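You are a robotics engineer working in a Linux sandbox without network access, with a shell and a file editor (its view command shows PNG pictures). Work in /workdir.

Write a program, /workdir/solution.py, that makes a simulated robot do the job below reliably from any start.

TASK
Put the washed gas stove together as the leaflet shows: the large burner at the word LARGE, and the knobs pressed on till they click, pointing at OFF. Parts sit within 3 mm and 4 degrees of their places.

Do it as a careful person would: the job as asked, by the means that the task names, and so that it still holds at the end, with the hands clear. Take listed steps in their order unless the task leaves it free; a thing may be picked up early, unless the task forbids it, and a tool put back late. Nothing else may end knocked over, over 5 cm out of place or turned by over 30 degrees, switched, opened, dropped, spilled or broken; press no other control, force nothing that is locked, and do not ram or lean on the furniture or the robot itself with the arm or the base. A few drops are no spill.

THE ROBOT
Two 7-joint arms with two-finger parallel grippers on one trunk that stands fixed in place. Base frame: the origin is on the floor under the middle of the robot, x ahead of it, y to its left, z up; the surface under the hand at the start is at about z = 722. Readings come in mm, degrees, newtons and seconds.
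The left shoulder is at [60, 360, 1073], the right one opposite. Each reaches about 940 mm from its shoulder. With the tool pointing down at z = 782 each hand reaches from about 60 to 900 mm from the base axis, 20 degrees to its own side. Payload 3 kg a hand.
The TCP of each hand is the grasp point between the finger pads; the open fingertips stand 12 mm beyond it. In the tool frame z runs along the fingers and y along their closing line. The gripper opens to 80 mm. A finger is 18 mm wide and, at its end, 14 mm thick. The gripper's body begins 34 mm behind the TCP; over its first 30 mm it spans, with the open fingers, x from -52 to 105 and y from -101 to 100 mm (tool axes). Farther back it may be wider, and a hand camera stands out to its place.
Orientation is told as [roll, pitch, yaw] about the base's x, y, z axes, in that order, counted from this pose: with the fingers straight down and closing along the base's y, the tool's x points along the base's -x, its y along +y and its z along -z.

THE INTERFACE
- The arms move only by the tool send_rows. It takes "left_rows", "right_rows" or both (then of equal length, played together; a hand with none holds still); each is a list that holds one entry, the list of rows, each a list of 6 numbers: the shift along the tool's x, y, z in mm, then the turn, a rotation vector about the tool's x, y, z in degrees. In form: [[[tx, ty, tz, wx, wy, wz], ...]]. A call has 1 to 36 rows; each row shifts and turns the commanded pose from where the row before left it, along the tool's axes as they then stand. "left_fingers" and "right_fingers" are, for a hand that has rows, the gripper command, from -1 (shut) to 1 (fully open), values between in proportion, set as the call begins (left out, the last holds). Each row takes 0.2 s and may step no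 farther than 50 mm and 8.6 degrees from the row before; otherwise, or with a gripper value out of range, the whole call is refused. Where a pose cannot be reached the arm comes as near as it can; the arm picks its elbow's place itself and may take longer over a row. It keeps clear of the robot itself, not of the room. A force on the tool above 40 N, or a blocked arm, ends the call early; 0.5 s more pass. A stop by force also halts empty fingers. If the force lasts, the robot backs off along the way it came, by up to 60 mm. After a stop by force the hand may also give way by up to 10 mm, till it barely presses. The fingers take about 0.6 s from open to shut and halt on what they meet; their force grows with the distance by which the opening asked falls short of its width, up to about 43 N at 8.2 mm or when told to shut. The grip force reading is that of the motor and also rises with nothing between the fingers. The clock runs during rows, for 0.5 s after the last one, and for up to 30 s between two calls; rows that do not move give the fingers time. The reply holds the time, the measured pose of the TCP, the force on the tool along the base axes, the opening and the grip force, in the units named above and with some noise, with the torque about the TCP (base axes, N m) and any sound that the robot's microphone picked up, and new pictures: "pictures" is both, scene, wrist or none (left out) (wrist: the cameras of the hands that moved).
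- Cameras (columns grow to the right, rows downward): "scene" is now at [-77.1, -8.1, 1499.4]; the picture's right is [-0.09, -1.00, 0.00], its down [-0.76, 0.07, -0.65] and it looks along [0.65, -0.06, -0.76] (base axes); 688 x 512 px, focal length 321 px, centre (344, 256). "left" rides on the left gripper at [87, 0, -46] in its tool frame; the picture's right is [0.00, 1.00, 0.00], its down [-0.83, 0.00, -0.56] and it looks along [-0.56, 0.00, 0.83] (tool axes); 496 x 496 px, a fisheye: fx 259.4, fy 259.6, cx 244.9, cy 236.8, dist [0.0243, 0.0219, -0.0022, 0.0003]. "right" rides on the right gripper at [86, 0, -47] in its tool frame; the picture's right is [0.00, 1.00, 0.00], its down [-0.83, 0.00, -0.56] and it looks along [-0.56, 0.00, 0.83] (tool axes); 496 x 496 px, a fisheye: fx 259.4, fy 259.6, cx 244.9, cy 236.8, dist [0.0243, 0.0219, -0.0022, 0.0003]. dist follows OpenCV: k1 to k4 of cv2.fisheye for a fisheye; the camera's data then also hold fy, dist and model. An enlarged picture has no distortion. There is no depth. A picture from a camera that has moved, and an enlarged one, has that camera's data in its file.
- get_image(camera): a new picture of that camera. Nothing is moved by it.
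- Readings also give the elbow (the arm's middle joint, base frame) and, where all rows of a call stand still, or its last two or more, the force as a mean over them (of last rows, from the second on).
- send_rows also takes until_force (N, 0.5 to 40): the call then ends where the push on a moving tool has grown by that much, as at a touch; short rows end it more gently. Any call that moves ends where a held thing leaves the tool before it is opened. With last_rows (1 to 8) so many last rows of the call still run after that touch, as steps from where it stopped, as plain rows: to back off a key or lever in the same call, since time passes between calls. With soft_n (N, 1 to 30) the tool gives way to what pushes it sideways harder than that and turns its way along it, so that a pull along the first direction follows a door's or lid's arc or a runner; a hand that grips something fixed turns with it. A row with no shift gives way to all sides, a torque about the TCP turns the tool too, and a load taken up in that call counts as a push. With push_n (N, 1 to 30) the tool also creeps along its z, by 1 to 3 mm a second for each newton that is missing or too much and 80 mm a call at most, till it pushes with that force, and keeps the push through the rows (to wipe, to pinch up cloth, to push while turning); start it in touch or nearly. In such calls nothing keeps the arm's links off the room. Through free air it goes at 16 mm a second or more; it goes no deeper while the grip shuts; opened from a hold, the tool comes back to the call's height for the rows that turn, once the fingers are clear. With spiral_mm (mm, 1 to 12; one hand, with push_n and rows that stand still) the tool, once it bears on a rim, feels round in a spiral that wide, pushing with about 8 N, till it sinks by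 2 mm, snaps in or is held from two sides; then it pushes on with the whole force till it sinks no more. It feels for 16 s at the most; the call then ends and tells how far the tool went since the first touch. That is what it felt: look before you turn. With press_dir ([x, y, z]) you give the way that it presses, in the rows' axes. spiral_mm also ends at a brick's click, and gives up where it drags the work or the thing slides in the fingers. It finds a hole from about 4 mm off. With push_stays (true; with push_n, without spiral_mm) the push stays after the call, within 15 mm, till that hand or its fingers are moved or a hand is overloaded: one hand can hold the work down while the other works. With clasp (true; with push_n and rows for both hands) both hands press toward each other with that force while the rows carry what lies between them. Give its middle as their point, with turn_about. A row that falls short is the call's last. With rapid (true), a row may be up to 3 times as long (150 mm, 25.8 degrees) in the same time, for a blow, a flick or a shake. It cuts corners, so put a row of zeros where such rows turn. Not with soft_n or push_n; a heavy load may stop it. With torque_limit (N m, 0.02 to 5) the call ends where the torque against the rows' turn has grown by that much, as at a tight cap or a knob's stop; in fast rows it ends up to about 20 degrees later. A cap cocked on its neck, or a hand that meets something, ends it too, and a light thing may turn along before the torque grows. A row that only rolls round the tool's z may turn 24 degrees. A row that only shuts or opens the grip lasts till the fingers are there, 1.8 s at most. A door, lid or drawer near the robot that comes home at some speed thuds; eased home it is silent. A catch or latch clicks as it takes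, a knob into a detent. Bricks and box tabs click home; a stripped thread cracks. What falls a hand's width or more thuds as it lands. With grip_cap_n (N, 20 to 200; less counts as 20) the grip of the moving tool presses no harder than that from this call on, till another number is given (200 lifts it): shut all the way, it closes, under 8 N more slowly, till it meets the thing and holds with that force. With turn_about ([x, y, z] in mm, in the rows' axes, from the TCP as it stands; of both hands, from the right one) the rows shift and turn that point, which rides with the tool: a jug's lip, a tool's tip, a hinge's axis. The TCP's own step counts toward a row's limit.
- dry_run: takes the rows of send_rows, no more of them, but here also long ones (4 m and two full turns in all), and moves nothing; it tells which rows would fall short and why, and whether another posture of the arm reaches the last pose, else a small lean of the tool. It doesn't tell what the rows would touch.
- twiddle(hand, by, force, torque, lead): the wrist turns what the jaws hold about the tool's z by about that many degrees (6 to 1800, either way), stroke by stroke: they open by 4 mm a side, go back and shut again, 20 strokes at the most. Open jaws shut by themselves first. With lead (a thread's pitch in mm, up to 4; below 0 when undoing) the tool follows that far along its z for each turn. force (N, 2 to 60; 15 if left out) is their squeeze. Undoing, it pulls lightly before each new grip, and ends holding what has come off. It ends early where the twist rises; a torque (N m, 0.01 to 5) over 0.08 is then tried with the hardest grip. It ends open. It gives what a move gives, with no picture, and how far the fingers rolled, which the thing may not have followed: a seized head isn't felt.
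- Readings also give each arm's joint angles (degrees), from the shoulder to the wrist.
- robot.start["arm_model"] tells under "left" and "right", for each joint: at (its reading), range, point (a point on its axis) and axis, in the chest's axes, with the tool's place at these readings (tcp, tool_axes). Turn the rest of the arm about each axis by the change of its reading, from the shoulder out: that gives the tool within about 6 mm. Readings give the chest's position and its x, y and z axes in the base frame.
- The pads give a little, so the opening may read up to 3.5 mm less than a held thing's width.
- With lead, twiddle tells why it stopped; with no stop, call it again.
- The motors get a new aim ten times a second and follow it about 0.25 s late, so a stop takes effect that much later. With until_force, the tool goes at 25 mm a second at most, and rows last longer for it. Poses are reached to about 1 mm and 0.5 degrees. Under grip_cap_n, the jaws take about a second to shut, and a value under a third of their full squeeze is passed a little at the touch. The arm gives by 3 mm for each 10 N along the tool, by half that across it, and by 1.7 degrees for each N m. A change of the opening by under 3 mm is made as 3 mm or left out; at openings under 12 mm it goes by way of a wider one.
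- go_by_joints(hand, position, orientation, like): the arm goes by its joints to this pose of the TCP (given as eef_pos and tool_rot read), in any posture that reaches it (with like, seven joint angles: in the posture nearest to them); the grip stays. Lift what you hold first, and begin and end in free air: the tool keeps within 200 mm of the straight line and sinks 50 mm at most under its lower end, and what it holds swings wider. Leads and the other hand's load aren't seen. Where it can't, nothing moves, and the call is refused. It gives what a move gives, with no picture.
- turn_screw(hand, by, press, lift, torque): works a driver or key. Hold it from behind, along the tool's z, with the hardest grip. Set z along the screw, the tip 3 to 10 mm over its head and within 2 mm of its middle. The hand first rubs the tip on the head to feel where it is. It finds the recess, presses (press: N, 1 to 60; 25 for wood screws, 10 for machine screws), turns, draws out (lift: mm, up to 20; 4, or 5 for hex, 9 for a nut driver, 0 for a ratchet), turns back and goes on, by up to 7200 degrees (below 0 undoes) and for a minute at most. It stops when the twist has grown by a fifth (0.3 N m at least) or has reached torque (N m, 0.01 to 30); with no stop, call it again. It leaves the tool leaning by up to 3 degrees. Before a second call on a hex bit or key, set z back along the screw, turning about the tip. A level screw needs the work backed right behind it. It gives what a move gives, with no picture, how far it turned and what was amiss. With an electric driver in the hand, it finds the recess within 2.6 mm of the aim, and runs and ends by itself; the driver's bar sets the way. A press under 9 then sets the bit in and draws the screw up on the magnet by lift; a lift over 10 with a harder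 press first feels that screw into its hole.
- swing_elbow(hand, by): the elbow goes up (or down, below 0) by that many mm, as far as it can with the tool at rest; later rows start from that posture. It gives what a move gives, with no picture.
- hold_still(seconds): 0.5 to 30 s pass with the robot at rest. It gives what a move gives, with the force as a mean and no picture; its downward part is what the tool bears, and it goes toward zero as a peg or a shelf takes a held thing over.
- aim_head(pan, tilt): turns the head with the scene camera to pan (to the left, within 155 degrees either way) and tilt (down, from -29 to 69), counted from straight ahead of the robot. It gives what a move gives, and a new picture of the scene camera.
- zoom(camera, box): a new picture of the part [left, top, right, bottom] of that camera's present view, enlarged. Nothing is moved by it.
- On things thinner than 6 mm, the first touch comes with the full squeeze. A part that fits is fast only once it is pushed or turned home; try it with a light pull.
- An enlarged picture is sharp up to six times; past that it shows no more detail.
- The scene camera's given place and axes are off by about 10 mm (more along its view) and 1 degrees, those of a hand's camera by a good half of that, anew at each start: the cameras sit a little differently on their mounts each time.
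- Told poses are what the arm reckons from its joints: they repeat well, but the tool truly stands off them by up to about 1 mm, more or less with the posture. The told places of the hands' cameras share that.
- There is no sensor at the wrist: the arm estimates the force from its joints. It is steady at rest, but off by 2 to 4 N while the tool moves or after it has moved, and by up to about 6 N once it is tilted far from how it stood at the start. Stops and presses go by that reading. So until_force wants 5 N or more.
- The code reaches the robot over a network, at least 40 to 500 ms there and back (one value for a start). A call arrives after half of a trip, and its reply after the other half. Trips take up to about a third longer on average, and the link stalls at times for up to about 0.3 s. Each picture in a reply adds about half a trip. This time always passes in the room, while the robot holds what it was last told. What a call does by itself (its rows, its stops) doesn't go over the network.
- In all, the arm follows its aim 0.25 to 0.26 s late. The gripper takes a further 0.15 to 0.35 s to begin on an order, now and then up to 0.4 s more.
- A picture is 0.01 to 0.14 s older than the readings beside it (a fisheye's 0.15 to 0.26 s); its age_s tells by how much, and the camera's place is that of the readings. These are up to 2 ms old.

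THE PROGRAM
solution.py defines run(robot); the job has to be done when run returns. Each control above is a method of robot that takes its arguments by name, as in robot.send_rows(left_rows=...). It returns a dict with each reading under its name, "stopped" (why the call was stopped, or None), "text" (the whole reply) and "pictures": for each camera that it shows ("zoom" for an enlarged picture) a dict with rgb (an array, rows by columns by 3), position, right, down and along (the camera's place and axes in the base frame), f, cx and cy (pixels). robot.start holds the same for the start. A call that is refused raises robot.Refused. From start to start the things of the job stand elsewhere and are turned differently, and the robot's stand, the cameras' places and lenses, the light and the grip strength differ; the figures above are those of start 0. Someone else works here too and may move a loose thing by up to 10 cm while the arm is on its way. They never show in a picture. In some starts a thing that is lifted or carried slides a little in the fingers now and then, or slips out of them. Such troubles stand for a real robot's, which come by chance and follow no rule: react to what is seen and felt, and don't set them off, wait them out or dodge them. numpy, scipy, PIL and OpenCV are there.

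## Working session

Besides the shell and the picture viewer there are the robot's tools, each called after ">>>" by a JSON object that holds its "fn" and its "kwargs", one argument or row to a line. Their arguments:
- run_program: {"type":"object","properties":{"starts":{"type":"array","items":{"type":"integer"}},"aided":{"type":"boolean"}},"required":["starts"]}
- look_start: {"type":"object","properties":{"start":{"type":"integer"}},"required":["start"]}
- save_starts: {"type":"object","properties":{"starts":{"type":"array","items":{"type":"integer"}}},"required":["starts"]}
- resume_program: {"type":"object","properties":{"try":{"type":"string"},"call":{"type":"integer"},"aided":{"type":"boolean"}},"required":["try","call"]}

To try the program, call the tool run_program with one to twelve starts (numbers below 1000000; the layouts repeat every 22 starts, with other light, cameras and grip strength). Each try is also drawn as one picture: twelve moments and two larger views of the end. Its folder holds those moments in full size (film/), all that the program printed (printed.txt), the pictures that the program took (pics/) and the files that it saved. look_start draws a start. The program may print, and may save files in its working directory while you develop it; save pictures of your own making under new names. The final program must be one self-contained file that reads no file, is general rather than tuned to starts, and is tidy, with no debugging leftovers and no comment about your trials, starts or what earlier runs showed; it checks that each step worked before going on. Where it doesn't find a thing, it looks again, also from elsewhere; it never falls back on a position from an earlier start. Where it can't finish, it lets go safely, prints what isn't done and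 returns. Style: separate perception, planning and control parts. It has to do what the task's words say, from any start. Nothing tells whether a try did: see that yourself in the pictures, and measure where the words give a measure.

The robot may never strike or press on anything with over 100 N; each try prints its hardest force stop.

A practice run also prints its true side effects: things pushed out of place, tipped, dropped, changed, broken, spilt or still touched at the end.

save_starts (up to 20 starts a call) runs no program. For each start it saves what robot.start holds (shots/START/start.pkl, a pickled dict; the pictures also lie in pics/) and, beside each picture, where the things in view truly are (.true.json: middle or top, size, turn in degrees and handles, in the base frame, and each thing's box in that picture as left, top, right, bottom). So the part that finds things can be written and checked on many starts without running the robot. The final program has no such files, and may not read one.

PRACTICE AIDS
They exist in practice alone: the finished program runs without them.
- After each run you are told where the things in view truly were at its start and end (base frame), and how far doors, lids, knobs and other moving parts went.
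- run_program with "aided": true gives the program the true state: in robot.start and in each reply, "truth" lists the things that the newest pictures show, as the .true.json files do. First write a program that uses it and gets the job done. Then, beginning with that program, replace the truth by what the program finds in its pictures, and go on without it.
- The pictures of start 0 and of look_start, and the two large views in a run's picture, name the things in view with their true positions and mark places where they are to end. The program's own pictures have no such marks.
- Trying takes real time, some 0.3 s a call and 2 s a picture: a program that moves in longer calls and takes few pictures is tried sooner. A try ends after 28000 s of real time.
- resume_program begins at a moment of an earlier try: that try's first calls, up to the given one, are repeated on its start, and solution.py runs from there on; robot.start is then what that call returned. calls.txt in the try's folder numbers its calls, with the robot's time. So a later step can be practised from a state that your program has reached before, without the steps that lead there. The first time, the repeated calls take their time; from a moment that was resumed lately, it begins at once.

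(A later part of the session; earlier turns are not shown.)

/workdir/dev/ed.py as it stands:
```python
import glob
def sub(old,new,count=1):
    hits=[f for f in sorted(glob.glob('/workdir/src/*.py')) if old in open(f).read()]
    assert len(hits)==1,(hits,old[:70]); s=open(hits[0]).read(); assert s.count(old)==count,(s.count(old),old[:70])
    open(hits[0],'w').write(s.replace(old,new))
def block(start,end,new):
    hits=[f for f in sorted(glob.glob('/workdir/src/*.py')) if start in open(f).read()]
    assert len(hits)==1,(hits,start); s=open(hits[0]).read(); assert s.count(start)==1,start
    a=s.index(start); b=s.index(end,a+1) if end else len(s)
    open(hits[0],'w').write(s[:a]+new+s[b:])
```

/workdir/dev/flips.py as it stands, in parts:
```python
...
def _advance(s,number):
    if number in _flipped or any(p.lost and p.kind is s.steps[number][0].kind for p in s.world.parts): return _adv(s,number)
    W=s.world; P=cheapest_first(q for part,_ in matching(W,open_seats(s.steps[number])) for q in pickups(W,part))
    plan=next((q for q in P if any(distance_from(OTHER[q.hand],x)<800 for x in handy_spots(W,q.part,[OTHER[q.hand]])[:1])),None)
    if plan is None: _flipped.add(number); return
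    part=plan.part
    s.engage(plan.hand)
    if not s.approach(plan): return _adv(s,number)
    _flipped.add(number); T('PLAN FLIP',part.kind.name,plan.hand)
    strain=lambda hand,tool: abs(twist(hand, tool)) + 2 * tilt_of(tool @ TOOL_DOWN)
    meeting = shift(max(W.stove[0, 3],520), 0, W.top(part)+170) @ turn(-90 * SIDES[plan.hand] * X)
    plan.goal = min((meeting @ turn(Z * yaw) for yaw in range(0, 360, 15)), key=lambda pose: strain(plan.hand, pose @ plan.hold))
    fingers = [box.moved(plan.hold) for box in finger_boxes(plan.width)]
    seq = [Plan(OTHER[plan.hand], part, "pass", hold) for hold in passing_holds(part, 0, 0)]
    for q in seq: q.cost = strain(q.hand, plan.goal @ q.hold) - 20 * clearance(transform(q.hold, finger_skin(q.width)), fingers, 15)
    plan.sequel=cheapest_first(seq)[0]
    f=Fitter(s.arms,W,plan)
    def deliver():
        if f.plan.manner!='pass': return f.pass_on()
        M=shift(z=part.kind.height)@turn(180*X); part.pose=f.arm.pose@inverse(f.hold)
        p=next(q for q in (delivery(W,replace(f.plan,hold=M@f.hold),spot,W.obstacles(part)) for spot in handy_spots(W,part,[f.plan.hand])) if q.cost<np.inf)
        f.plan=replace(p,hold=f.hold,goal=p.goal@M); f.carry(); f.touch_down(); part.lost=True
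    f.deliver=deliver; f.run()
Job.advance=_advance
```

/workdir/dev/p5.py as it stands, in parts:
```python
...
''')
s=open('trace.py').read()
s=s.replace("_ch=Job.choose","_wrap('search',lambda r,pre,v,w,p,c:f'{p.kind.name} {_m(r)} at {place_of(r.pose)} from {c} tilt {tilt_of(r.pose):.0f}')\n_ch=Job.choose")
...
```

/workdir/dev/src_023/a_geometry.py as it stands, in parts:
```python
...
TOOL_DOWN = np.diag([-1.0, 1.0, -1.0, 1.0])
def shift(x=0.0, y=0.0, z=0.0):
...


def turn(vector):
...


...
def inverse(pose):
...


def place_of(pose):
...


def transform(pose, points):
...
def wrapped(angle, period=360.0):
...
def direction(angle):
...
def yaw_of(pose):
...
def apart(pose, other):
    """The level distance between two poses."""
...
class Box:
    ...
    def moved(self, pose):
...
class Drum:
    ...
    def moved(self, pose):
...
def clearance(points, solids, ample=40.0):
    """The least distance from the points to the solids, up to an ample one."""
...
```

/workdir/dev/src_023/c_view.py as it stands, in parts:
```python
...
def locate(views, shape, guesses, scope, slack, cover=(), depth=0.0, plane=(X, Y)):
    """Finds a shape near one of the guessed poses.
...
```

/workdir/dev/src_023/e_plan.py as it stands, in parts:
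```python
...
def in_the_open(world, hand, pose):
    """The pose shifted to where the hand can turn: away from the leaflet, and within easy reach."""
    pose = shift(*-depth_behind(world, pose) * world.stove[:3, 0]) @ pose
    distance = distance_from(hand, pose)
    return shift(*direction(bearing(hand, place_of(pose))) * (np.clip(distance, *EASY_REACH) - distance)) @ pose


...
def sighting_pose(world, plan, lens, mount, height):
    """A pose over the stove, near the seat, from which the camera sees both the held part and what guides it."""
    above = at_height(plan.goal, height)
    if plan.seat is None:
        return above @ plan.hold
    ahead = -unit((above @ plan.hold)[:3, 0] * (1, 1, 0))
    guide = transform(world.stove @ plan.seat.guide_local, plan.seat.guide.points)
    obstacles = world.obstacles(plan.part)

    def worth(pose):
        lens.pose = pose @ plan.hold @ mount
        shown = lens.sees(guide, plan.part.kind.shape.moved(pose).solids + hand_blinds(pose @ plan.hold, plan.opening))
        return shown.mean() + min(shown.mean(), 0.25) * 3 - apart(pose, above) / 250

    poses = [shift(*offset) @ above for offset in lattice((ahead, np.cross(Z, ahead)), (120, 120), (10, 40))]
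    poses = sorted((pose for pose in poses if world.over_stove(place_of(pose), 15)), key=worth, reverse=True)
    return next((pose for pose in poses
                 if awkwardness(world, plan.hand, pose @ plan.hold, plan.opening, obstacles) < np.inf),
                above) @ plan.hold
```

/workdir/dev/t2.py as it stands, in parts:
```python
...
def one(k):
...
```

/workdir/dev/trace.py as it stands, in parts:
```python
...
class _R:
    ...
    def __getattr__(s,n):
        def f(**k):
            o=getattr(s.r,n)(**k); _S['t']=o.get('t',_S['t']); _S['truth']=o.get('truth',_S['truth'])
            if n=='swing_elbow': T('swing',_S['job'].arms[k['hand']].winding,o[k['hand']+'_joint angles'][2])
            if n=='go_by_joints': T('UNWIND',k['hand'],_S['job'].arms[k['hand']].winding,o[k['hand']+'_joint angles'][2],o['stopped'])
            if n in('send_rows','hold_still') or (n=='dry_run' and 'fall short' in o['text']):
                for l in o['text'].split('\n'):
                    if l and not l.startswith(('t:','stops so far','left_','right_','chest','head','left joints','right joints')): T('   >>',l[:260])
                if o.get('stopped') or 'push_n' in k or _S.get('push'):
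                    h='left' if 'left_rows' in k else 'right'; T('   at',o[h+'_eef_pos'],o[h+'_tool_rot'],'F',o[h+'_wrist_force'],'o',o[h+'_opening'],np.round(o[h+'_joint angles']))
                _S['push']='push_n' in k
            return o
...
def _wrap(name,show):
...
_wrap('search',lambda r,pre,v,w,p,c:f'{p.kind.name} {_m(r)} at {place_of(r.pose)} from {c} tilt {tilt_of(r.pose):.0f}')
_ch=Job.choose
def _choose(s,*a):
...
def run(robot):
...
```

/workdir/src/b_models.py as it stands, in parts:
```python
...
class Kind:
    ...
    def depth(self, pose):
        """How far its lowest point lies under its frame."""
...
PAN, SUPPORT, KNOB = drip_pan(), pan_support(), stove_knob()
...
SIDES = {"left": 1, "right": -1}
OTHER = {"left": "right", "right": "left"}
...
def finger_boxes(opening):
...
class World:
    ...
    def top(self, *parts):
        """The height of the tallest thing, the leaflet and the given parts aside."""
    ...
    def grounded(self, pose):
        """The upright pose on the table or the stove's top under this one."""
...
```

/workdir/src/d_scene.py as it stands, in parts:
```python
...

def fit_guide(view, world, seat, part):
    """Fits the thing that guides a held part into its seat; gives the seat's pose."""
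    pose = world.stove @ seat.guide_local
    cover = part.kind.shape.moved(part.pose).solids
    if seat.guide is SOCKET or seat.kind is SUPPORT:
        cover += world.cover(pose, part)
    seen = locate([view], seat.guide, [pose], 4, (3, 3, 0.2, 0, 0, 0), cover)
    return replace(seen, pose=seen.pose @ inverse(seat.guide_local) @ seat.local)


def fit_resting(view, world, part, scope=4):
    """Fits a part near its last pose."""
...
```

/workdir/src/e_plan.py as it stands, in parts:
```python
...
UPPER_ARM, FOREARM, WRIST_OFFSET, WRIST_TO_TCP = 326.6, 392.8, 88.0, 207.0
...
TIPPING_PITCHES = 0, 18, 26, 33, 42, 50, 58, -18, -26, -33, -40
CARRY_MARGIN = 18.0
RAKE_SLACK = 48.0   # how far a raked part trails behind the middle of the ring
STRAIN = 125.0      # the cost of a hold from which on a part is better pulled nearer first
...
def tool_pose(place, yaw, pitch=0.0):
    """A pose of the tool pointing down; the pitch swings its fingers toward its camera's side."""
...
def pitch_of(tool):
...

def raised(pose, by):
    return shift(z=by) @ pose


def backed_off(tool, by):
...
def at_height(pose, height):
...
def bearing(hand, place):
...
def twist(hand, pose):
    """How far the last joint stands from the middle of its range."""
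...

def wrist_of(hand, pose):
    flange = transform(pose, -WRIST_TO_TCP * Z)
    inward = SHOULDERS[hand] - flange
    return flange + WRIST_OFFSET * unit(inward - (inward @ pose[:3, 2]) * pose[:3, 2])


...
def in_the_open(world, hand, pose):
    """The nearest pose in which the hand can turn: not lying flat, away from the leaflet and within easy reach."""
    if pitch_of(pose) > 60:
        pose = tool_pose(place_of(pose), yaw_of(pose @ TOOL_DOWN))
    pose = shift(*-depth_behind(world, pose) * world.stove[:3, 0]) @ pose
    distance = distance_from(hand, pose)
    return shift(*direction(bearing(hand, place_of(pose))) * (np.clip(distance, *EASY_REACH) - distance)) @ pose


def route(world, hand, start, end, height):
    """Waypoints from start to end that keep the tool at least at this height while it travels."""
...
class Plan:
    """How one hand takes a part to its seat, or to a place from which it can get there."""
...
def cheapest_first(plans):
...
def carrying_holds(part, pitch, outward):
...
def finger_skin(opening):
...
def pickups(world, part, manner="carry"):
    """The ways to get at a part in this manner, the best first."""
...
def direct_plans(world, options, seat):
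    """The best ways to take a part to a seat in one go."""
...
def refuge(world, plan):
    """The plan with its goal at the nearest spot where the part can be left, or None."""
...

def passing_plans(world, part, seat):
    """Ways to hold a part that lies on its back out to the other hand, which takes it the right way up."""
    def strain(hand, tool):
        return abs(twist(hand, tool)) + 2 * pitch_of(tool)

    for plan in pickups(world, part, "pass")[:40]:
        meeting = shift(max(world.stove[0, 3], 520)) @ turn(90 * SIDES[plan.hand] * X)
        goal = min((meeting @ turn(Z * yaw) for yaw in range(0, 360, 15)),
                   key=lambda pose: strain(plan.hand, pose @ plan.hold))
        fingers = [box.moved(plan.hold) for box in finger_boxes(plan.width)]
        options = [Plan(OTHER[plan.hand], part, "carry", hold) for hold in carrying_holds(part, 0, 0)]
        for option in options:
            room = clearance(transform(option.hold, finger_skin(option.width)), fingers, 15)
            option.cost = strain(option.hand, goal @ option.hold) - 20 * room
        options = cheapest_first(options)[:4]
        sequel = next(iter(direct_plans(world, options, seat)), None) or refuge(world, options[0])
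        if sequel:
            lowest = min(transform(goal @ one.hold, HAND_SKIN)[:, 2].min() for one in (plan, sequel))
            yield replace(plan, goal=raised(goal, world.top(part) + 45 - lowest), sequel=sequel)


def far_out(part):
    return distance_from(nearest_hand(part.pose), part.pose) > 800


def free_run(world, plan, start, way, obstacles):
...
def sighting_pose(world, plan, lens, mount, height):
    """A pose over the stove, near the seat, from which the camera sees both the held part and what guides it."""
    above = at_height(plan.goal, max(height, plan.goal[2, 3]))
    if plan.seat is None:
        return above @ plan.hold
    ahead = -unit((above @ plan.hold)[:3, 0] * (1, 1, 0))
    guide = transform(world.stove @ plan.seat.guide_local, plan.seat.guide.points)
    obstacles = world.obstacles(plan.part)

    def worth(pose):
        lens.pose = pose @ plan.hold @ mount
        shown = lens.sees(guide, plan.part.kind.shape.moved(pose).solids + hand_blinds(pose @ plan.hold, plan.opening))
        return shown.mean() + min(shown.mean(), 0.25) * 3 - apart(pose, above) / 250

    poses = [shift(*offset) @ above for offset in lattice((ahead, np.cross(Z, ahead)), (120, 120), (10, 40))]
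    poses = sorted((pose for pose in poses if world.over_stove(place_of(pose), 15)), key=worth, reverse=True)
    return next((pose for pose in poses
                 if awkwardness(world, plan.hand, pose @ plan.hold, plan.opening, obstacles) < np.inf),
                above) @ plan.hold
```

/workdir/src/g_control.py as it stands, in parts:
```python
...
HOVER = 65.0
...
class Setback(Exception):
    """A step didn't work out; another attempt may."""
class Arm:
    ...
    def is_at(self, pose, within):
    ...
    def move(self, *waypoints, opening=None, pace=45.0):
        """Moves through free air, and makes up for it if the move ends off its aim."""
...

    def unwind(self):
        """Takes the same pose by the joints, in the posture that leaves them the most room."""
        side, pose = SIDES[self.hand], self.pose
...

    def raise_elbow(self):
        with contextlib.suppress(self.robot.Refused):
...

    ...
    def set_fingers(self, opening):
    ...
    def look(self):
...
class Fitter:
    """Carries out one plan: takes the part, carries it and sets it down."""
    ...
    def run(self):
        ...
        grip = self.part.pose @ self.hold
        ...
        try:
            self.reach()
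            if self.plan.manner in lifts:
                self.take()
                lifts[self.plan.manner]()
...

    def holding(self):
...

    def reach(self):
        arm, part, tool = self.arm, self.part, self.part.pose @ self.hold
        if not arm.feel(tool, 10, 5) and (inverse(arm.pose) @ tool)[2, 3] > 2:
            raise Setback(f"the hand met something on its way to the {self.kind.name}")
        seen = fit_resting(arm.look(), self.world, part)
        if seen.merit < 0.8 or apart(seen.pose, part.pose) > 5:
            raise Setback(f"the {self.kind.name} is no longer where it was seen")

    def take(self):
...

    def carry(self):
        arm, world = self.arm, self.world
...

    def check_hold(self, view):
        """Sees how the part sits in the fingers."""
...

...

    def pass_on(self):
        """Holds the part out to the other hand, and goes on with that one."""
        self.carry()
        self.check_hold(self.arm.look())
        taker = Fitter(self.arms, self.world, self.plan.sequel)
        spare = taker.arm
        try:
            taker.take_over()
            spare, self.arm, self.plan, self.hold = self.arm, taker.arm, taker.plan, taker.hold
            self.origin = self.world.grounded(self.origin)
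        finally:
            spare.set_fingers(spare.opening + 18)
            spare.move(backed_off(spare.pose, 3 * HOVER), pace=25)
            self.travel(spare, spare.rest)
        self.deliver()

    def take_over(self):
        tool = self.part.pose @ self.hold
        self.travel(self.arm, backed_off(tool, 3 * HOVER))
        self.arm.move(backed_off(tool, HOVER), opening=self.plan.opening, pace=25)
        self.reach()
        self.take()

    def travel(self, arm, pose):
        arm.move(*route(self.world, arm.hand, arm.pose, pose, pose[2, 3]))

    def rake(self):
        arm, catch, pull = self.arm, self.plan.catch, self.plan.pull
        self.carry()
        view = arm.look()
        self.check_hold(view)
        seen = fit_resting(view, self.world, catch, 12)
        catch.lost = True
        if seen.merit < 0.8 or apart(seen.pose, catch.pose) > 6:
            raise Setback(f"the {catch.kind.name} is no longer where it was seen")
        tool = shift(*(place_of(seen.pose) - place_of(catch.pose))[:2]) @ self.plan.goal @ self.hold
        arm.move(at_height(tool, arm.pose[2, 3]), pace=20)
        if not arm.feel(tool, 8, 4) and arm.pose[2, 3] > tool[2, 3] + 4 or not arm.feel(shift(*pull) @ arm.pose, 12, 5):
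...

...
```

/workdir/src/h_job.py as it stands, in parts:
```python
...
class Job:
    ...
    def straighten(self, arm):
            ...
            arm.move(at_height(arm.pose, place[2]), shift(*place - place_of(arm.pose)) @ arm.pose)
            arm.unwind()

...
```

```bash
cd /workdir/dev && cat > t.py <<'E'
from ed import *
sub('''    """The nearest pose in which the hand can turn: not lying flat, away from the leaflet and within easy reach."""
    if pitch_of(pose) > 60:
        pose = tool_pose(place_of(pose), yaw_of(pose @ TOOL_DOWN))
''','''    """The pose shifted to where the hand can turn: away from the leaflet, and within easy reach."""
''')
sub('''def raised(pose, by):''','''def plumb(tool):
    return tool_pose(place_of(tool), yaw_of(tool @ TOOL_DOWN))


def raised(pose, by):''')
sub('''def wrist_of(hand, pose):
    flange = transform(pose, -WRIST_TO_TCP * Z)
''','''def roomy_posture(hand, pose):
    """Roughly the joint angles that leave the arm the most room in this pose."""
    side, outward = SIDES[hand], bearing(hand, place_of(backed_off(pose, WRIST_TO_TCP)))
    across = -side * np.cross(direction(outward), pose[:3, 2])[2]
    return np.array([-side * outward, 0, 0, 125, 110 * across, 60, side * twist(hand, pose) - 45 - 100 * across])


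def wrist_of(hand, pose):
    flange = place_of(backed_off(pose, WRIST_TO_TCP))
''')
block('def passing_plans(','def far_out(','''def passing_plans(world, part, seat):
    """Ways to hold a part that lies on its back out to the other hand, which takes it the right way up.

    A knob is then set down first, since its mark couldn't be seen when the hold was chosen.
    """
    def strain(hand, tool, best_twist):
        return abs(SIDES[hand] * twist(hand, tool) - best_twist) + 2 * pitch_of(tool)

    for plan in pickups(world, part, "pass")[:40]:
        meeting = shift(max(world.stove[0, 3], 520)) @ turn(90 * SIDES[plan.hand] * X)
        goal = min((meeting @ turn(Z * yaw) for yaw in range(0, 360, 15)),
                   key=lambda pose: strain(plan.hand, pose @ plan.hold, 10))
        fingers = [box.moved(plan.hold) for box in finger_boxes(plan.width)]
        options = [Plan(OTHER[plan.hand], part, "carry", hold) for hold in carrying_holds(part, 0, 0)]
        for option in options:
            room = clearance(transform(option.hold, finger_skin(option.width)), fingers, 15)
            option.cost = strain(option.hand, goal @ option.hold, 55) - 20 * room
        options = cheapest_first(options)[:4]
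        sequels = [] if part.kind is KNOB else direct_plans(world, options, seat)
        if sequel := sequels[0] if sequels else refuge(world, options[0]):
            lowest = min((goal @ one.hold)[2, 3] for one in (plan, sequel))
            yield replace(plan, goal=raised(goal, world.top(part) + MEETING_MARGIN - lowest), sequel=sequel)


''')
sub("CARRY_MARGIN = 18.0\n","CARRY_MARGIN, MEETING_MARGIN = 18.0, 155.0\n")
block('    def unwind(self):','    def raise_elbow(','''    def swing_to(self, pose):
        """Goes to the pose by the joints, in the posture that leaves them the most room."""
        angles = Rotation.from_matrix((pose @ TOOL_DOWN)[:3, :3]).as_euler("xyz", degrees=True)
        with contextlib.suppress(self.robot.Refused):
            self.reply = self.robot.go_by_joints(hand=self.hand, position=place_of(pose).tolist(),
                                                 orientation=angles.tolist(),
                                                 like=roomy_posture(self.hand, pose).tolist())
        if not self.is_at(pose, 1.5):
            self.move(pose)

''')
sub("arm.unwind()","arm.swing_to(arm.pose)")
sub('''    def reach(self):
        arm, part, tool = self.arm, self.part, self.part.pose @ self.hold
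''','''    def reach(self):
        arm, tool = self.arm, self.part.pose @ self.hold
''')
sub('''        seen = fit_resting(arm.look(), self.world, part)
        if seen.merit < 0.8 or apart(seen.pose, part.pose) > 5:
            raise Setback(f"the {self.kind.name} is no longer where it was seen")
''','''
    def confirm(self, part, view, scope):
        """The exact pose of a part that has to lie where it was seen."""
        seen = fit_resting(view, self.world, part, scope)
        if seen.merit < 0.8 or apart(seen.pose, part.pose) > 5.5:
            raise Setback(f"the {part.kind.name} is no longer where it was seen")
        return seen.pose
''')
sub('''            self.reach()
            if''','''            self.reach()
            self.confirm(self.part, self.arm.look(), 4)
            if''')
sub('''        seen = fit_resting(view, self.world, catch, 12)
        catch.lost = True
        if seen.merit < 0.8 or apart(seen.pose, catch.pose) > 6:
            raise Setback(f"the {catch.kind.name} is no longer where it was seen")
        tool = shift(*(place_of(seen.pose) - place_of(catch.pose))[:2]) @ self.plan.goal @ self.hold
''','''        catch.lost = True
        offset = place_of(self.confirm(catch, view, 12)) - place_of(catch.pose)
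        tool = shift(*offset[:2]) @ self.plan.goal @ self.hold
''')
block('    def carry(self):','    def check_hold(','''    def travel(self, pose):
        self.arm.move(*route(self.world, self.arm.hand, self.arm.pose, pose, pose[2, 3]))

    def turn_across(self, pose):
        self.travel(plumb(pose))
        self.arm.swing_to(pose)

    def bear(self, motion, pose):
        """Makes a move with the part in the fingers."""
        try:
            motion(pose)
        finally:
            self.part.pose = self.arm.pose @ inverse(self.hold)
        if not self.holding():
            raise Setback(f"the {self.kind.name} slipped out of the fingers")

    def carry(self):
        sag = max(self.kind.depth(pose) for pose in (self.part.pose, self.plan.goal))
        height = self.world.top(self.part) + sag + CARRY_MARGIN
        self.bear(self.travel, sighting_pose(self.world, self.plan, self.arm.lens, self.arm.mount, height))

''')
sub("at_height(plan.goal, max(height, plan.goal[2, 3]))","at_height(plan.goal, height)")
block('    def pass_on(self):','    def rake(self):','''    def pass_on(self):
        """Holds the part out to the other hand, and goes on with that one."""
        other = Fitter(self.arms, self.world, self.plan.sequel)
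        try:
            self.bear(self.turn_across, self.plan.goal @ self.hold)
            self.check_hold(self.arm.look())
            other.take_over()
            self.arm, other.arm = other.arm, self.arm
            self.plan, self.hold, self.origin = other.plan, other.hold, self.world.grounded(self.origin)
        finally:
            other.withdraw()
            self.arm.swing_to(plumb(self.arm.pose))
        self.deliver()

    def take_over(self):
        """Takes the part from the other hand."""
        part = self.part
        self.turn_across(backed_off(part.pose @ self.hold, 3 * HOVER))
        self.arm.move(backed_off(part.pose @ self.hold, HOVER / 2), opening=self.plan.opening, pace=25)
        if self.kind is KNOB:
            part.pose = part.pose @ turn(Z * ridge_turn(self.arm.look(), part.pose))
            self.arm.move(backed_off(part.pose @ self.hold, HOVER / 2))
        self.reach()
        self.take()

    def withdraw(self):
        arm = self.arm
        arm.set_fingers(arm.opening + 18)
        arm.move(backed_off(arm.pose, 3 * HOVER), pace=25)
        arm.swing_to(plumb(arm.pose))
        self.travel(arm.rest)

''')
sub('''def fit_guide(view, world, seat, part):''','''def ridge_turn(view, pose):
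    """By how much a knob's ridge is turned against this pose."""
    seen = locate([view], KNOB.shape, [pose @ turn(Z * yaw) for yaw in range(0, 360, 8)], 5, (3, 3, 1, 2, 2, 6))
    return wrapped(yaw_of(inverse(pose) @ seen.pose), 180)


def fit_guide(view, world, seat, part):''')
s=open('trace.py').read()
s=s.replace("_ch=Job.choose","_wrap('ridge_turn',lambda r,*a:f'{r:.1f}')\n_ch=Job.choose")
s=s.replace("o[k['hand']+'_joint angles'][2],o['stopped'])","np.round(o[k['hand']+'_joint angles']),o['stopped'])")
open('trace.py','w').write(s)
s=open('flips.py').read()
s=s.replace("strain=lambda hand,tool: abs(twist(hand, tool))","strain=lambda hand,tool: abs(SIDES[hand]*twist(hand, tool)-(10 if hand==plan.hand else 55))")
s=s.replace("    f.deliver=deliver; f.run()","""    global ridge_turn
    rt=ridge_turn; ridge_turn=lambda *a:0; f.deliver=deliver
    try: f.run()
    finally: ridge_turn=rt""")
open('flips.py','w').write(s)
E
python t.py; cat t2.py cases.py; python cases.py 021; python cases.py 023; python cases.py 024; python cases.py 026
```

```text
import os; os.environ['OMP_NUM_THREADS']=os.environ['OPENBLAS_NUM_THREADS']='1'
from lib import *
cv2.setNumThreads(1)
def one(k):
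    V,W,p,c=case(k); t=time.time(); s=search(V,W,p,c); dt=time.time()-t; mid=transform(s.pose,Z*p.kind.height/2)
    T=[x for x in CASES[k][3] or [] if x['name'].endswith(p.kind.name) and all(length(np.array(x['centre'])-transform(o.pose,Z*o.kind.height/2))>8 for o in W.others(p) if o.kind is p.kind)]
    tr=f"err {length(mid-T[0]['centre']):.0f} ttilt {T[0].get('tilt',0)} d {length((c-T[0]['centre'])[:2]):.0f}" if T else '?'
    ok=T and length(mid-T[0]['centre'])<3.5 and abs(T[0].get('tilt',0)-tilt_of(s.pose))<6
    cc=np.array(T[0]['centre']) if T else mid; ims=[]
    for v in V[::len(V)-1]:
        im,M=crop(v,bgr(v),cc,p.kind.radius*1.3+20,165)
        for u in v.project(transform(s.pose,visible_edges(v,p.kind.all_round,s.pose,[])[0])): cv2.circle(im,tuple((M@[*u,1]).round().astype(int)),0,(0,255,0),-1)
        ims.append(im)
    im=np.hstack(ims); cv2.putText(im,k,(3,14),0,0.45,(0,255,255))
    return k,ok,s.merit,f"{k} {p.kind.name.split()[-1]} {s.agreement:.2f}+{s.clarity:.2f} tilt {tilt_of(s.pose):.0f} {tr} {dt:.0f}s",im
case('20_5:3'); keys=[k for k in CASES if any(k==a or k.startswith(a) and ':' not in a for a in sys.argv[1:])]
with multiprocessing.Pool(2) as P: R=P.map(one,keys,1)
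print('ok',sum(bool(r[1]) for r in R),'of',len(R),np.sort([r[2] for r in R if r[1]])[:10])
bad=[r for r in R if not r[1] or r[2]<0.95]
for r in bad: print(r[3])
if bad: cv2.imwrite('v.png',tile([r[4] for r in bad],4))
from lib import *
out=[]
import os
old=pickle.load(open('cases.pkl','rb')) if os.path.exists('cases.pkl') else {}
for f in sorted(glob.glob(f'/workdir/runs/{sys.argv[1]}*/calls.pkl')):
    run=f.split('/')[3]
    for i,c in enumerate(pickle.load(open(f,'rb'))):
        if c[0]=='search': old[f"{run.replace('start','')[1:]}:{i}"]=c
pickle.dump(old,open('cases.pkl','wb')); print(len(old))
58
118
156
194
```

```bash
cd /workdir && wc -l src/*.py dev/*.py && cat src/a_geometry.py src/b_models.py
```

```text
   248 src/a_geometry.py
   281 src/b_models.py
   245 src/c_view.py
   315 src/d_scene.py
   540 src/e_plan.py
   351 src/g_control.py
   290 src/h_job.py
     8 dev/addworlds.py
    13 dev/an.py
    13 dev/an2.py
    50 dev/ba.py
    19 dev/ba1.py
    11 dev/c1.py
    13 dev/c2.py
    20 dev/cal.py
     6 dev/caltail.py
     9 dev/cases.py
    20 dev/det.py
    19 dev/det2.py
     9 dev/dr.py
    15 dev/drops.py
    34 dev/e1.py
    27 dev/e2.py
    27 dev/e3.py
    31 dev/e4.py
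    20 dev/e5.py
    16 dev/e6.py
    15 dev/e7.py
    10 dev/ed.py
    10 dev/fk.py
    30 dev/flips.py
    50 dev/lib.py
    59 dev/meas.py
    13 dev/mont.py
   175 dev/p1.py
    51 dev/p10.py
   401 dev/p11.py
   264 dev/p12.py
   511 dev/p2.py
    90 dev/p3.py
    19 dev/p4.py
   167 dev/p5.py
    78 dev/p6.py
    25 dev/p7.py
    28 dev/p8.py
    30 dev/p9.py
    23 dev/plansim.py
    18 dev/r1.py
    13 dev/reach.py
    11 dev/showlog.py
   164 dev/t.py
     8 dev/t1.py
    22 dev/t2.py
     8 dev/t3.py
     8 dev/t4.py
    21 dev/t5.py
    17 dev/t6.py
    11 dev/t7.py
    22 dev/top.py
    70 dev/trace.py
    12 dev/v.py
     5 dev/v2.py
     8 dev/v3.py
    10 dev/why.py
    58 dev/xlib.py
  5185 total
"""Puts the gas stove together in the order of its leaflet.

Lengths are in mm, angles in degrees, poses are 4 x 4 matrices in the base frame.
The file has five parts: geometry and models, perception, planning, control, and the job.
"""
import contextlib
import copy
import functools
import itertools
from collections import Counter
from dataclasses import dataclass, field, replace

import cv2
import numpy as np
from scipy.optimize import least_squares
from scipy.spatial.transform import Rotation

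# ======================================================================================
# Geometry
# ======================================================================================

X, Y, Z = np.eye(3)
TOOL_DOWN = np.diag([-1.0, 1.0, -1.0, 1.0])


def shift(x=0.0, y=0.0, z=0.0):
    pose = np.eye(4)
    pose[:3, 3] = x, y, z
    return pose


def turn(vector):
    pose = np.eye(4)
    pose[:3, :3] = cv2.Rodrigues(np.radians(np.asarray(vector, float)))[0]
    return pose


def turn_vector(pose):
    return Rotation.from_matrix(pose[:3, :3]).as_rotvec(degrees=True)


def inverse(pose):
    return np.linalg.inv(pose)


def place_of(pose):
    return pose[:3, 3].copy()


def transform(pose, points):
    return np.asarray(points, float) @ pose[:3, :3].T + pose[:3, 3]


def nudged(pose, change):
    """The pose shifted along and turned about its own axes."""
    return pose @ shift(*change[:3]) @ turn(change[3:])


def length(vectors):
    return np.sqrt(np.einsum("...i,...i", vectors, vectors))


def unit(vectors):
    return vectors / np.maximum(length(vectors), 1e-9)[..., None]


def wrapped(angle, period=360.0):
    return (angle + period / 2) % period - period / 2


def heading(vector):
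    return np.degrees(np.arctan2(vector[1], vector[0]))


def direction(angle):
    angle = np.radians(angle)
    return np.stack([np.cos(angle), np.sin(angle), np.zeros_like(angle)], -1)


def lean_of(pose):
    """The level rotation vector that takes the vertical to the pose's z axis."""
    axis = np.cross(Z, pose[:3, 2])
    return unit(axis) * np.degrees(np.arctan2(length(axis), pose[2, 2]))


def tilt_of(pose):
    return np.degrees(np.arccos(np.clip(pose[2, 2], -1, 1)))


def yaw_of(pose):
    return heading((turn(-lean_of(pose)) @ pose)[:3, 0])


def level_pose(place, yaw):
    return shift(*place) @ turn(Z * yaw)


def apart(pose, other):
    """The level distance between two poses."""
    return length(pose[:2, 3] - other[:2, 3])


def span(half, step):
    count = int(np.ceil(half / step - 1e-9))
    return np.arange(-count, count + 1) * step


class Box:
    def __init__(self, low, high, pose=np.eye(4)):
        low, high = np.array(low, float), np.array(high, float)
        self.half = np.abs(high - low) / 2
        self.pose = pose @ shift(*(low + high) / 2)
        self.to_local = inverse(self.pose)
        self.size = length(self.half)

    def moved(self, pose):
        return Box(-self.half, self.half, pose @ self.pose)

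    def distance(self, points):
        beyond = np.abs(transform(self.to_local, points)) - self.half
        return length(np.maximum(beyond, 0)) + np.minimum(beyond.max(-1), 0)

    def first_hit(self, eye, points):
        """Where each ray from the eye meets the box: 1 at its point, infinite for a miss."""
        start = transform(self.to_local, eye)
        rays = transform(self.to_local, points) - start + 1e-9
        bounds = np.stack([(-self.half - start) / rays, (self.half - start) / rays])
        enter, leave = bounds.min(0).max(-1), bounds.max(0).min(-1)
        return np.where((enter < leave) & (enter > 0), enter, np.inf)

    def edges(self):
        corners = np.array(list(itertools.product((-1, 1), repeat=3)))
        return [transform(self.pose, np.array(pair) * self.half)
                for pair in itertools.combinations(corners, 2) if (pair[0] != pair[1]).sum() == 1]

    def skin(self, step):
        """Points spread over the faces."""
        axes = [np.linspace(-half, half, int(np.ceil(2 * half / step)) + 1) for half in self.half]
        points = np.stack(np.meshgrid(*axes), -1).reshape(-1, 3)
        return transform(self.pose, points[np.isclose(np.abs(points), self.half).any(1)])


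class Drum:
    """A cylinder or tube about the z axis of a pose."""

    def __init__(self, radius, low, high, pose=np.eye(4), bore=0.0):
        self.radius, self.low, self.high, self.pose, self.bore = radius, low, high, pose, bore
        self.to_local = inverse(pose)
        self.size = np.hypot(radius, max(-low, high))

    def moved(self, pose):
        return Drum(self.radius, self.low, self.high, pose @ self.pose, self.bore)

    def distance(self, points):
        local = transform(self.to_local, points)
        radius = length(local[..., :2])
        across = np.maximum(radius - self.radius, self.bore - radius if self.bore else -np.inf)
        along = np.maximum(self.low - local[..., 2], local[..., 2] - self.high)
        inside = np.minimum(np.maximum(across, along), 0)
        return np.hypot(np.maximum(across, 0), np.maximum(along, 0)) + inside

    def skin(self, step):
        """Points spread over the wall and the lower face."""
        heights = np.linspace(self.low, self.high, int(np.ceil((self.high - self.low) / step)) + 1)
        rims = [(self.radius, height) for height in heights]
        rims += [(radius, self.low) for radius in np.arange(self.bore or step, self.radius, step)]
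        return transform(self.pose, np.vstack([circle(*rim, step)[0] for rim in rims]))


class Lathe:
    """A surface of revolution about the z axis of a pose, from (radius, height) corners."""

    def __init__(self, profile, pose=np.eye(4)):
        self.profile, self.pose = np.array(profile, float), pose
        self.to_local = inverse(pose)
        self.size = length(self.profile).max()

    def moved(self, pose):
        return Lathe(self.profile, pose @ self.pose)

    def first_hit(self, eye, points):
        """Where each ray from the eye meets the surface: 1 at its point, infinite for a miss."""
        start = transform(self.to_local, eye)
        rays = transform(self.to_local, points) - start + 1e-9
        (radius, height), (widening, rise) = self.profile[:-1].T, np.diff(self.profile, axis=0).T
        first, onward = (height - start[2]) / rays[:, 2:], rise / rays[:, 2:]
        at = start[:2] + first[..., None] * rays[:, None, :2]
        way = onward[..., None] * rays[:, None, :2]
        square = (way ** 2).sum(-1) - widening ** 2 + 1e-12
        linear = (at * way).sum(-1) - radius * widening
        root = linear ** 2 - square * ((at ** 2).sum(-1) - radius ** 2)
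        share = (np.array([-1, 1])[:, None, None] * np.sqrt(np.abs(root)) - linear) / square
        hit = first + share * onward
        return np.where((root > 0) & (share >= 0) & (share <= 1) & (hit > 0), hit, np.inf).min((0, 2))


def circle(radius, height, step):
    """Points and tangents along a level circle."""
    angles = np.linspace(0, 360, max(12, int(2 * np.pi * radius / step)), endpoint=False)
    return direction(angles) * radius + Z * height, direction(angles + 90)


def stroke(start, end, step):
    """Points and tangents along a straight edge, short of its corners."""
    start, end = np.array(start, float), np.array(end, float)
    shares = np.linspace(0.2, 0.8, max(2, int(0.6 * length(end - start) / step) + 1))
    return start + np.outer(shares, end - start), np.tile(unit(end - start), (len(shares), 1))


def first_hit(solids, eye, points):
    hits = []
    if solids and len(points):
        sights = unit(points - eye).reshape(-1, 3)
        towards = np.array([solid.pose[:3, 3] for solid in solids]) - eye
        misses = length(towards) ** 2 - np.maximum((towards @ sights.T).max(1), 0) ** 2
        hits = [solid.first_hit(eye, points) for solid, miss in zip(solids, misses) if miss < solid.size ** 2]
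    return np.min([np.full(points.shape[:-1], np.inf), *hits], axis=0)


def clearance(points, solids, ample=40.0):
    """The least distance from the points to the solids, up to an ample one."""
    middle = points.mean(0)
    reach = length(points - middle).max() + ample
    return min([ample, *(solid.distance(points).min() for solid in solids
                         if length(solid.pose[:3, 3] - middle) < reach + solid.size)])


class Shape:
    """What a camera can see of a thing: its edges, and the solids that may hide them.

    Of a black thing only the outline counts.
    """

    def __init__(self, edges, solids, black=False):
        self.points = np.vstack([points for points, _ in edges])
        self.tangents = np.vstack([tangents for _, tangents in edges])
        self.solids, self.black = solids, black

    def moved(self, pose):
        edge = transform(pose, self.points), self.tangents @ pose[:3, :3].T
        return Shape([edge], [solid.moved(pose) for solid in self.solids], self.black)


def joined(shapes):
    return Shape([(shape.points, shape.tangents) for shape in shapes],
                 [solid for shape in shapes for solid in shape.solids])


# ======================================================================================
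# Models of the parts, the stove and the hands
# ======================================================================================


def round_shape(profile, rims, black=False):
    """A turned thing; rims are the corners of its profile that show as edges."""
    edges = [circle(*profile[rim], np.clip(profile[rim][0] / 9, 0.8, 6)) for rim in rims]
    return Shape(edges, [Lathe(profile)], black)


def polygon_edges(corners, step):
    return [stroke(corners[index - 1], corner, step) for index, corner in enumerate(corners)]


def box_edges(boxes, step):
    return [stroke(*ends, step) for box in boxes for ends in box.edges() if length(ends[1] - ends[0]) > 8]


@dataclass(eq=False)
class Kind:
    """A sort of part. Its frame lies in the middle of its foot, with z up."""
    name: str
    shape: Shape
    radius: float
    height: float
    circles: list           # (radius, height) of the circles by which it is spotted
    colour: str
    face: tuple             # (radius, height) of a circle that shows the colour
    grip_width: float
    grip_floor: float       # height of the fingertips in the grip
    seat_height: float      # height of its foot over the stove top once it is in place
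    engagement: float       # length of the last stretch down, along which it is guided
    back_grip: tuple        # width, height of the fingertips and offset from the middle of a grip from underneath
    symmetry: float = 0.0   # the turn after which it is the same again; 0 if it is round
    waist: float = None     # height at which it is widest, if the fingers can span it there
    solids: list = None

    def __post_init__(self):
        self.solids = self.solids or [Drum(self.radius, 0, self.height)]
        self.skin = np.vstack([solid.skin(10) for solid in self.solids])

    def all_round(self):
        """Its shape with the edges that show from any side."""
        body, *boxes = self.shape.solids
        turned = round_shape(body.profile, np.flatnonzero(body.profile[:-1, 0]))
        return Shape([(turned.points, turned.tangents), *box_edges(boxes, self.radius / 15)], self.shape.solids,
                     self.colour == "black")

    def depth(self, pose):
        """How far its lowest point lies under its frame."""
        return -(self.all_round.points @ pose[2, :3]).min()


def drip_pan():
    profile = [(72.6, 0), (76.5, 9), (74.5, 9), (72.5, 3), (27, 3), (27, 14), (21.6, 14), (21.6, 1.2),
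               (22.8, 0), (72.6, 0)]
    solids = [Drum(76.5, 0, 9, bore=72.5), Drum(73, 0, 3), Drum(27, 0, 14)]
    return Kind("drip pan", round_shape(profile, range(1, 8)), 76.5, 14, [(75.5, 9), (21.6, 15)],
                "steel", (50, 3), grip_width=53, grip_floor=4.5, seat_height=0, engagement=16,
                back_grip=(56.5, 10, 48), solids=solids)


def burner_base(size, radius):
    profile = [(0, 0), (15, 0), (15, 14), (radius - 5, 14), (radius, 21), (radius, 33), (radius - 4.05, 33),
               (radius - 5.05, 32), (radius - 5.05, 27), (11, 27.2), (0, 27.2)]
    return Kind(f"{size} burner base", round_shape(profile, range(4, 10)), radius, 33,
                [(radius, 33), (radius - 5, 33), (11, 27)], "steel", (16, 27),
                grip_width=2 * radius, grip_floor=19, seat_height=2, engagement=14,
                back_grip=(2 * radius, 31.5, 0), waist=27)


def flame_ring(size, radius):
    profile = [(12.5, 0), (radius - 5.7, 0), (radius - 5.7, 5), (radius, 5), (radius, 15.1),
               (radius - 1.9, 17), (13.5, 17), (12.5, 16), (12.5, 0)]
    return Kind(f"{size} flame ring", round_shape(profile, range(3, 9)), radius, 17,
                [(radius, 15), (12.5, 15)], "brass", (19, 17),
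                grip_width=2 * radius, grip_floor=6, seat_height=30, engagement=5,
                back_grip=(2 * radius, 15.5, 0), waist=10, solids=[Drum(radius, 0, 17, bore=12.5)])


def burner_cap(size, radius):
    profile = [(0, 0), (11.7, 0), (11.7, 8), (radius, 8), (radius, 15.1), (radius - 4, 16.5), (0, 16.5)]
    return Kind(f"{size} burner cap", round_shape(profile, (3, 4), black=True), radius, 16.5, [(radius, 15)],
                "black", (radius - 5, 16), grip_width=2 * radius, grip_floor=8.5, seat_height=39,
                engagement=8, back_grip=(2 * radius, 15, 0), waist=11.5)


def pan_support():
    ring = round_shape([(70, 0), (70, 9), (63.4, 9), (63.4, 0), (70, 0)], range(4))
    prongs = [Box(low, high, turn(Z * angle)) for angle in (0, 90, 180, 270)
              for low, high in (((38.4, -2.3, 46.5), (68.3, 2.3, 62)), ((61.8, -2.3, 8), (68.3, 2.3, 48)))]
    shape = Shape([(ring.points, ring.tangents), *box_edges(prongs, 4)], [*ring.solids, *prongs], black=True)
    return Kind("pan support", shape, 70, 62, [(70, 5), (63.4, 5)], "black", (66.7, 8), grip_width=5,
                grip_floor=45, seat_height=3, engagement=6, back_grip=(7.5, 14, 66.5), symmetry=90,
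                solids=[Drum(70, 0, 9, bore=63.4), *prongs])


def stove_knob():
    """The knob's white mark points along x."""
    body = round_shape([(0, 0), (19, 0), (19, 7), (16.9, 15), (0, 15)], (1, 3))
    mark = polygon_edges([(2.2, -1.7, 29.3), (15.9, -1.7, 29.3), (15.9, 1.7, 29.3), (2.2, 1.7, 29.3)], 0.6)
    ridges = [stroke((-17, side, 28.6), (17, side, 28.6), 2) for side in (-5.8, 5.8)]
    shape = Shape([(body.points, body.tangents), *mark, *ridges],
                  [*body.solids, Box((-16.8, -5.8, 15), (16.8, 5.8, 28.6))])
    return Kind("knob", shape, 19, 29, [(18.3, 9)], "black", (12, 15), grip_width=12, grip_floor=17,
                seat_height=2, engagement=14, back_grip=(38, 12, 0), symmetry=360, waist=5)


PAN, SUPPORT, KNOB = drip_pan(), pan_support(), stove_knob()
BASES = burner_base("large", 34), burner_base("small", 27)
RINGS = flame_ring("large", 34), flame_ring("small", 27)
CAPS = burner_cap("large", 30), burner_cap("small", 23)
KINDS = PAN, *BASES, *RINGS, *CAPS, SUPPORT, KNOB

# The stove's frame lies in the middle of its top; x leads from the knobs to their OFF marks.
STOVE_HEIGHT = 72.0
STOVE_HALF = np.array([154.0, 279.0])
STOVE_BODY = [Box((*-STOVE_HALF, -50), (*STOVE_HALF, 0)), Box((150, -250, -55), (185, -215, -25))]
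UNDER_STOVE = Box((*-STOVE_HALF, -STOVE_HEIGHT), (*STOVE_HALF, -50))
BURNERS = [shift(-20, 190), shift(65, 0), shift(-20, -190)]
BURNER_WORDS = [burner @ shift(-86.5) for burner in BURNERS]
SPINDLES = [shift(-112, 65), shift(-112, 0), shift(-112, -65)]
SOCKET = round_shape([(21, 0), (21, 15), (20, 16), (16.9, 16), (15.7, 14.8), (15.7, 0.3), (0, 0.3)], range(5))
SPINDLE = joined([round_shape([(12, 0), (11, 2), (3, 2), (3, 15), (2, 16), (0, 16)], (1, 3)),
                  Shape(polygon_edges([(21.6, 0, 0.4), (28.4, 3.3, 0.4), (28.4, -3.3, 0.4)], 0.5), [])])
STOVE_FITTINGS = joined([SOCKET.moved(pose) for pose in BURNERS] + [SPINDLE.moved(pose) for pose in SPINDLES])
STOVE_CORNERS = [(*(STOVE_HALF * signs), 0) for signs in ((1, 1), (1, -1), (-1, -1), (-1, 1))]
STOVE = joined([STOVE_FITTINGS, Shape(polygon_edges(STOVE_CORNERS, 1.5), [])])
ROUGH_TABLE_HEIGHT = 722.0

LEAFLET_LEAN = 30.0
LEAFLET = Box((0, -215, -140), (315, 215, 0))

SHOULDERS = {"left": np.array([60.0, 360.0, 1073.0]), "right": np.array([60.0, -360.0, 1073.0])}
SIDES = {"left": 1, "right": -1}
OTHER = {"left": "right", "right": "left"}
FULL_OPENING = 80.0
FINGERTIP = 12.0
HAND_BODY = [Box((-18, -102, -110), (18, 102, -34)), Box((-53, -17, -83), (-18, 17, -45)),
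             Box((-14, -14, -14), (14, 14, 14), shift(92, 0, -65) @ turn(-34 * Y))]


def finger_boxes(opening):
    gap = opening / 2
    return [Box((-half, side * (gap + inner), back), (half, side * (gap + outer), front))
            for side in (-1, 1)
            for half, inner, outer, back, front in ((9, 0, 14, -6, FINGERTIP), (10, 8, 20, -15, -6),
                                                    (11, 12, 26, -34, -15))]


def hand_blinds(tool, opening):
    """The parts of a hand that block its own camera's view."""
    return [Box(-box.half - 0.8, box.half + 0.8, tool @ box.pose) for box in HAND_BODY[:1] + finger_boxes(opening)]


@dataclass(eq=False)
class Part:
    kind: Kind
    pose: np.ndarray = None     # where it was last known to be
    lost: bool = True
    clicked: bool = False
    misses: list = field(default_factory=list)      # poses of the tool in which taking it has failed

    @property
    def toppled(self):
        return tilt_of(self.pose) > 35

    @property
    def shape(self):
        return self.kind.all_round if self.toppled else self.kind.shape

    def solids(self):
        return [solid.moved(self.pose) for solid in self.kind.solids]


@dataclass(eq=False)
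class Seat:
    """A place on the stove for one part, with the thing that guides the part there."""
    kind: Kind
    name: str
    local: np.ndarray           # the part's pose in the stove's frame
    guide: Shape
    guide_local: np.ndarray
    below: "Seat" = None        # the seat that has to be filled first
    part: Part = None


def leaflet_steps(large_burner):
    """The seats of each step of the leaflet."""
    names = "left", "middle", "right"
    steps, below = [], [None] * 3
    for sizes in ((PAN, PAN), BASES, RINGS, CAPS, (SUPPORT, SUPPORT)):
        step = []
        for index, burner in enumerate(BURNERS):
            kind = sizes[index != large_burner]
            local = burner @ level_pose(Z * kind.seat_height, 45 if kind is SUPPORT else 0)
            if sizes in (RINGS, CAPS):
                guide = below[index].kind.shape, below[index].local
            else:
                guide = PAN.shape if kind is SUPPORT else SOCKET, burner
            step.append(Seat(kind, f"{names[index]} burner", local, *guide, below[index]))
        steps.append(step)
        below = step
    steps.append([Seat(KNOB, f"{name} spindle", spindle @ shift(z=KNOB.seat_height), SPINDLE, spindle)
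                  for name, spindle in zip(names, SPINDLES)])
    return steps


def open_seats(step):
    return [seat for seat in step if seat.part is None and (seat.below is None or seat.below.part)]


@dataclass
class World:
    """What is known of the things on the table."""
    stove: np.ndarray = None
    leaflet: Box = None
    parts: list = field(default_factory=list)
    seats: list = field(default_factory=list)
    extent: np.ndarray = None   # an outline within which there is table

    @property
    def table(self):
        return self.stove[2, 3] - STOVE_HEIGHT

    def top(self, *parts):
        """The height of the tallest thing, the leaflet and the given parts aside."""
        return max([self.stove[2, 3] + 16, *(part.pose[2, 3] + part.kind.height for part in self.others(*parts))])

    def over_stove(self, places, margin=0.0):
        return (np.abs(transform(inverse(self.stove), places)[..., :2]) < STOVE_HALF - margin).all(-1)

    def floor_under(self, places):
        return self.table + STOVE_HEIGHT * (self.over_stove(places) & (places[..., 2] > self.table + 30))

    def grounded(self, pose):
        """The upright pose on the table or the stove's top under this one."""
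        return level_pose((*pose[:2, 3], self.floor_under(place_of(pose))), yaw_of(pose))

    def lowered(self, kind, pose):
        """The pose at the height at which a part touches the table or the stove's top."""
        return shift(z=self.floor_under(place_of(pose)) + kind.depth(pose) - pose[2, 3]) @ pose

    def askew(self, part):
        """Whether the part rests in any other way than upright on the bare table or stove top."""
        return (tilt_of(part.pose) > 2.5 or abs(part.pose[2, 3] - self.floor_under(place_of(part.pose))) > 2.5
                or any(apart(part.pose, self.stove @ fitting) < 10 for fitting in BURNERS + SPINDLES))

    def tucked(self, part):
        """Whether the part reaches under the stove's edge."""
        skin = transform(inverse(self.stove) @ part.pose, part.kind.skin)
        return not self.askew(part) and UNDER_STOVE.distance(skin).min() < 2

    def loose_parts(self):
        return [part for part in self.parts if all(seat.part is not part for seat in self.seats)]

    def furniture(self):
        return [box.moved(self.stove) for box in STOVE_BODY] + ([self.leaflet] if self.leaflet else [])

    def others(self, *parts):
        return [other for other in self.parts if other not in parts and other.pose is not None]

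    def solids(self, *parts):
        """Everything on the table but the given parts."""
        fittings = [Drum(21, -16, 16, self.stove @ pose) for pose in BURNERS]
        fittings += [Drum(4, -16, 16, self.stove @ pose) for pose in SPINDLES]
        return self.furniture() + fittings + [solid for other in self.others(*parts) for solid in other.solids()]

    def obstacles(self, *parts):
        """What a hand that comes from above has to keep clear of, the given parts aside."""
        return self.solids(*parts) + [UNDER_STOVE.moved(self.stove)]

    def cover(self, pose, part=None):
        """What may hide something at the pose from a camera."""
        near = [other for other in self.others(part) if apart(other.pose, pose) < other.kind.radius + 110]
        return self.furniture() + [solid.moved(other.pose) for other in near
                                   for solid in other.kind.shape.solids]
```

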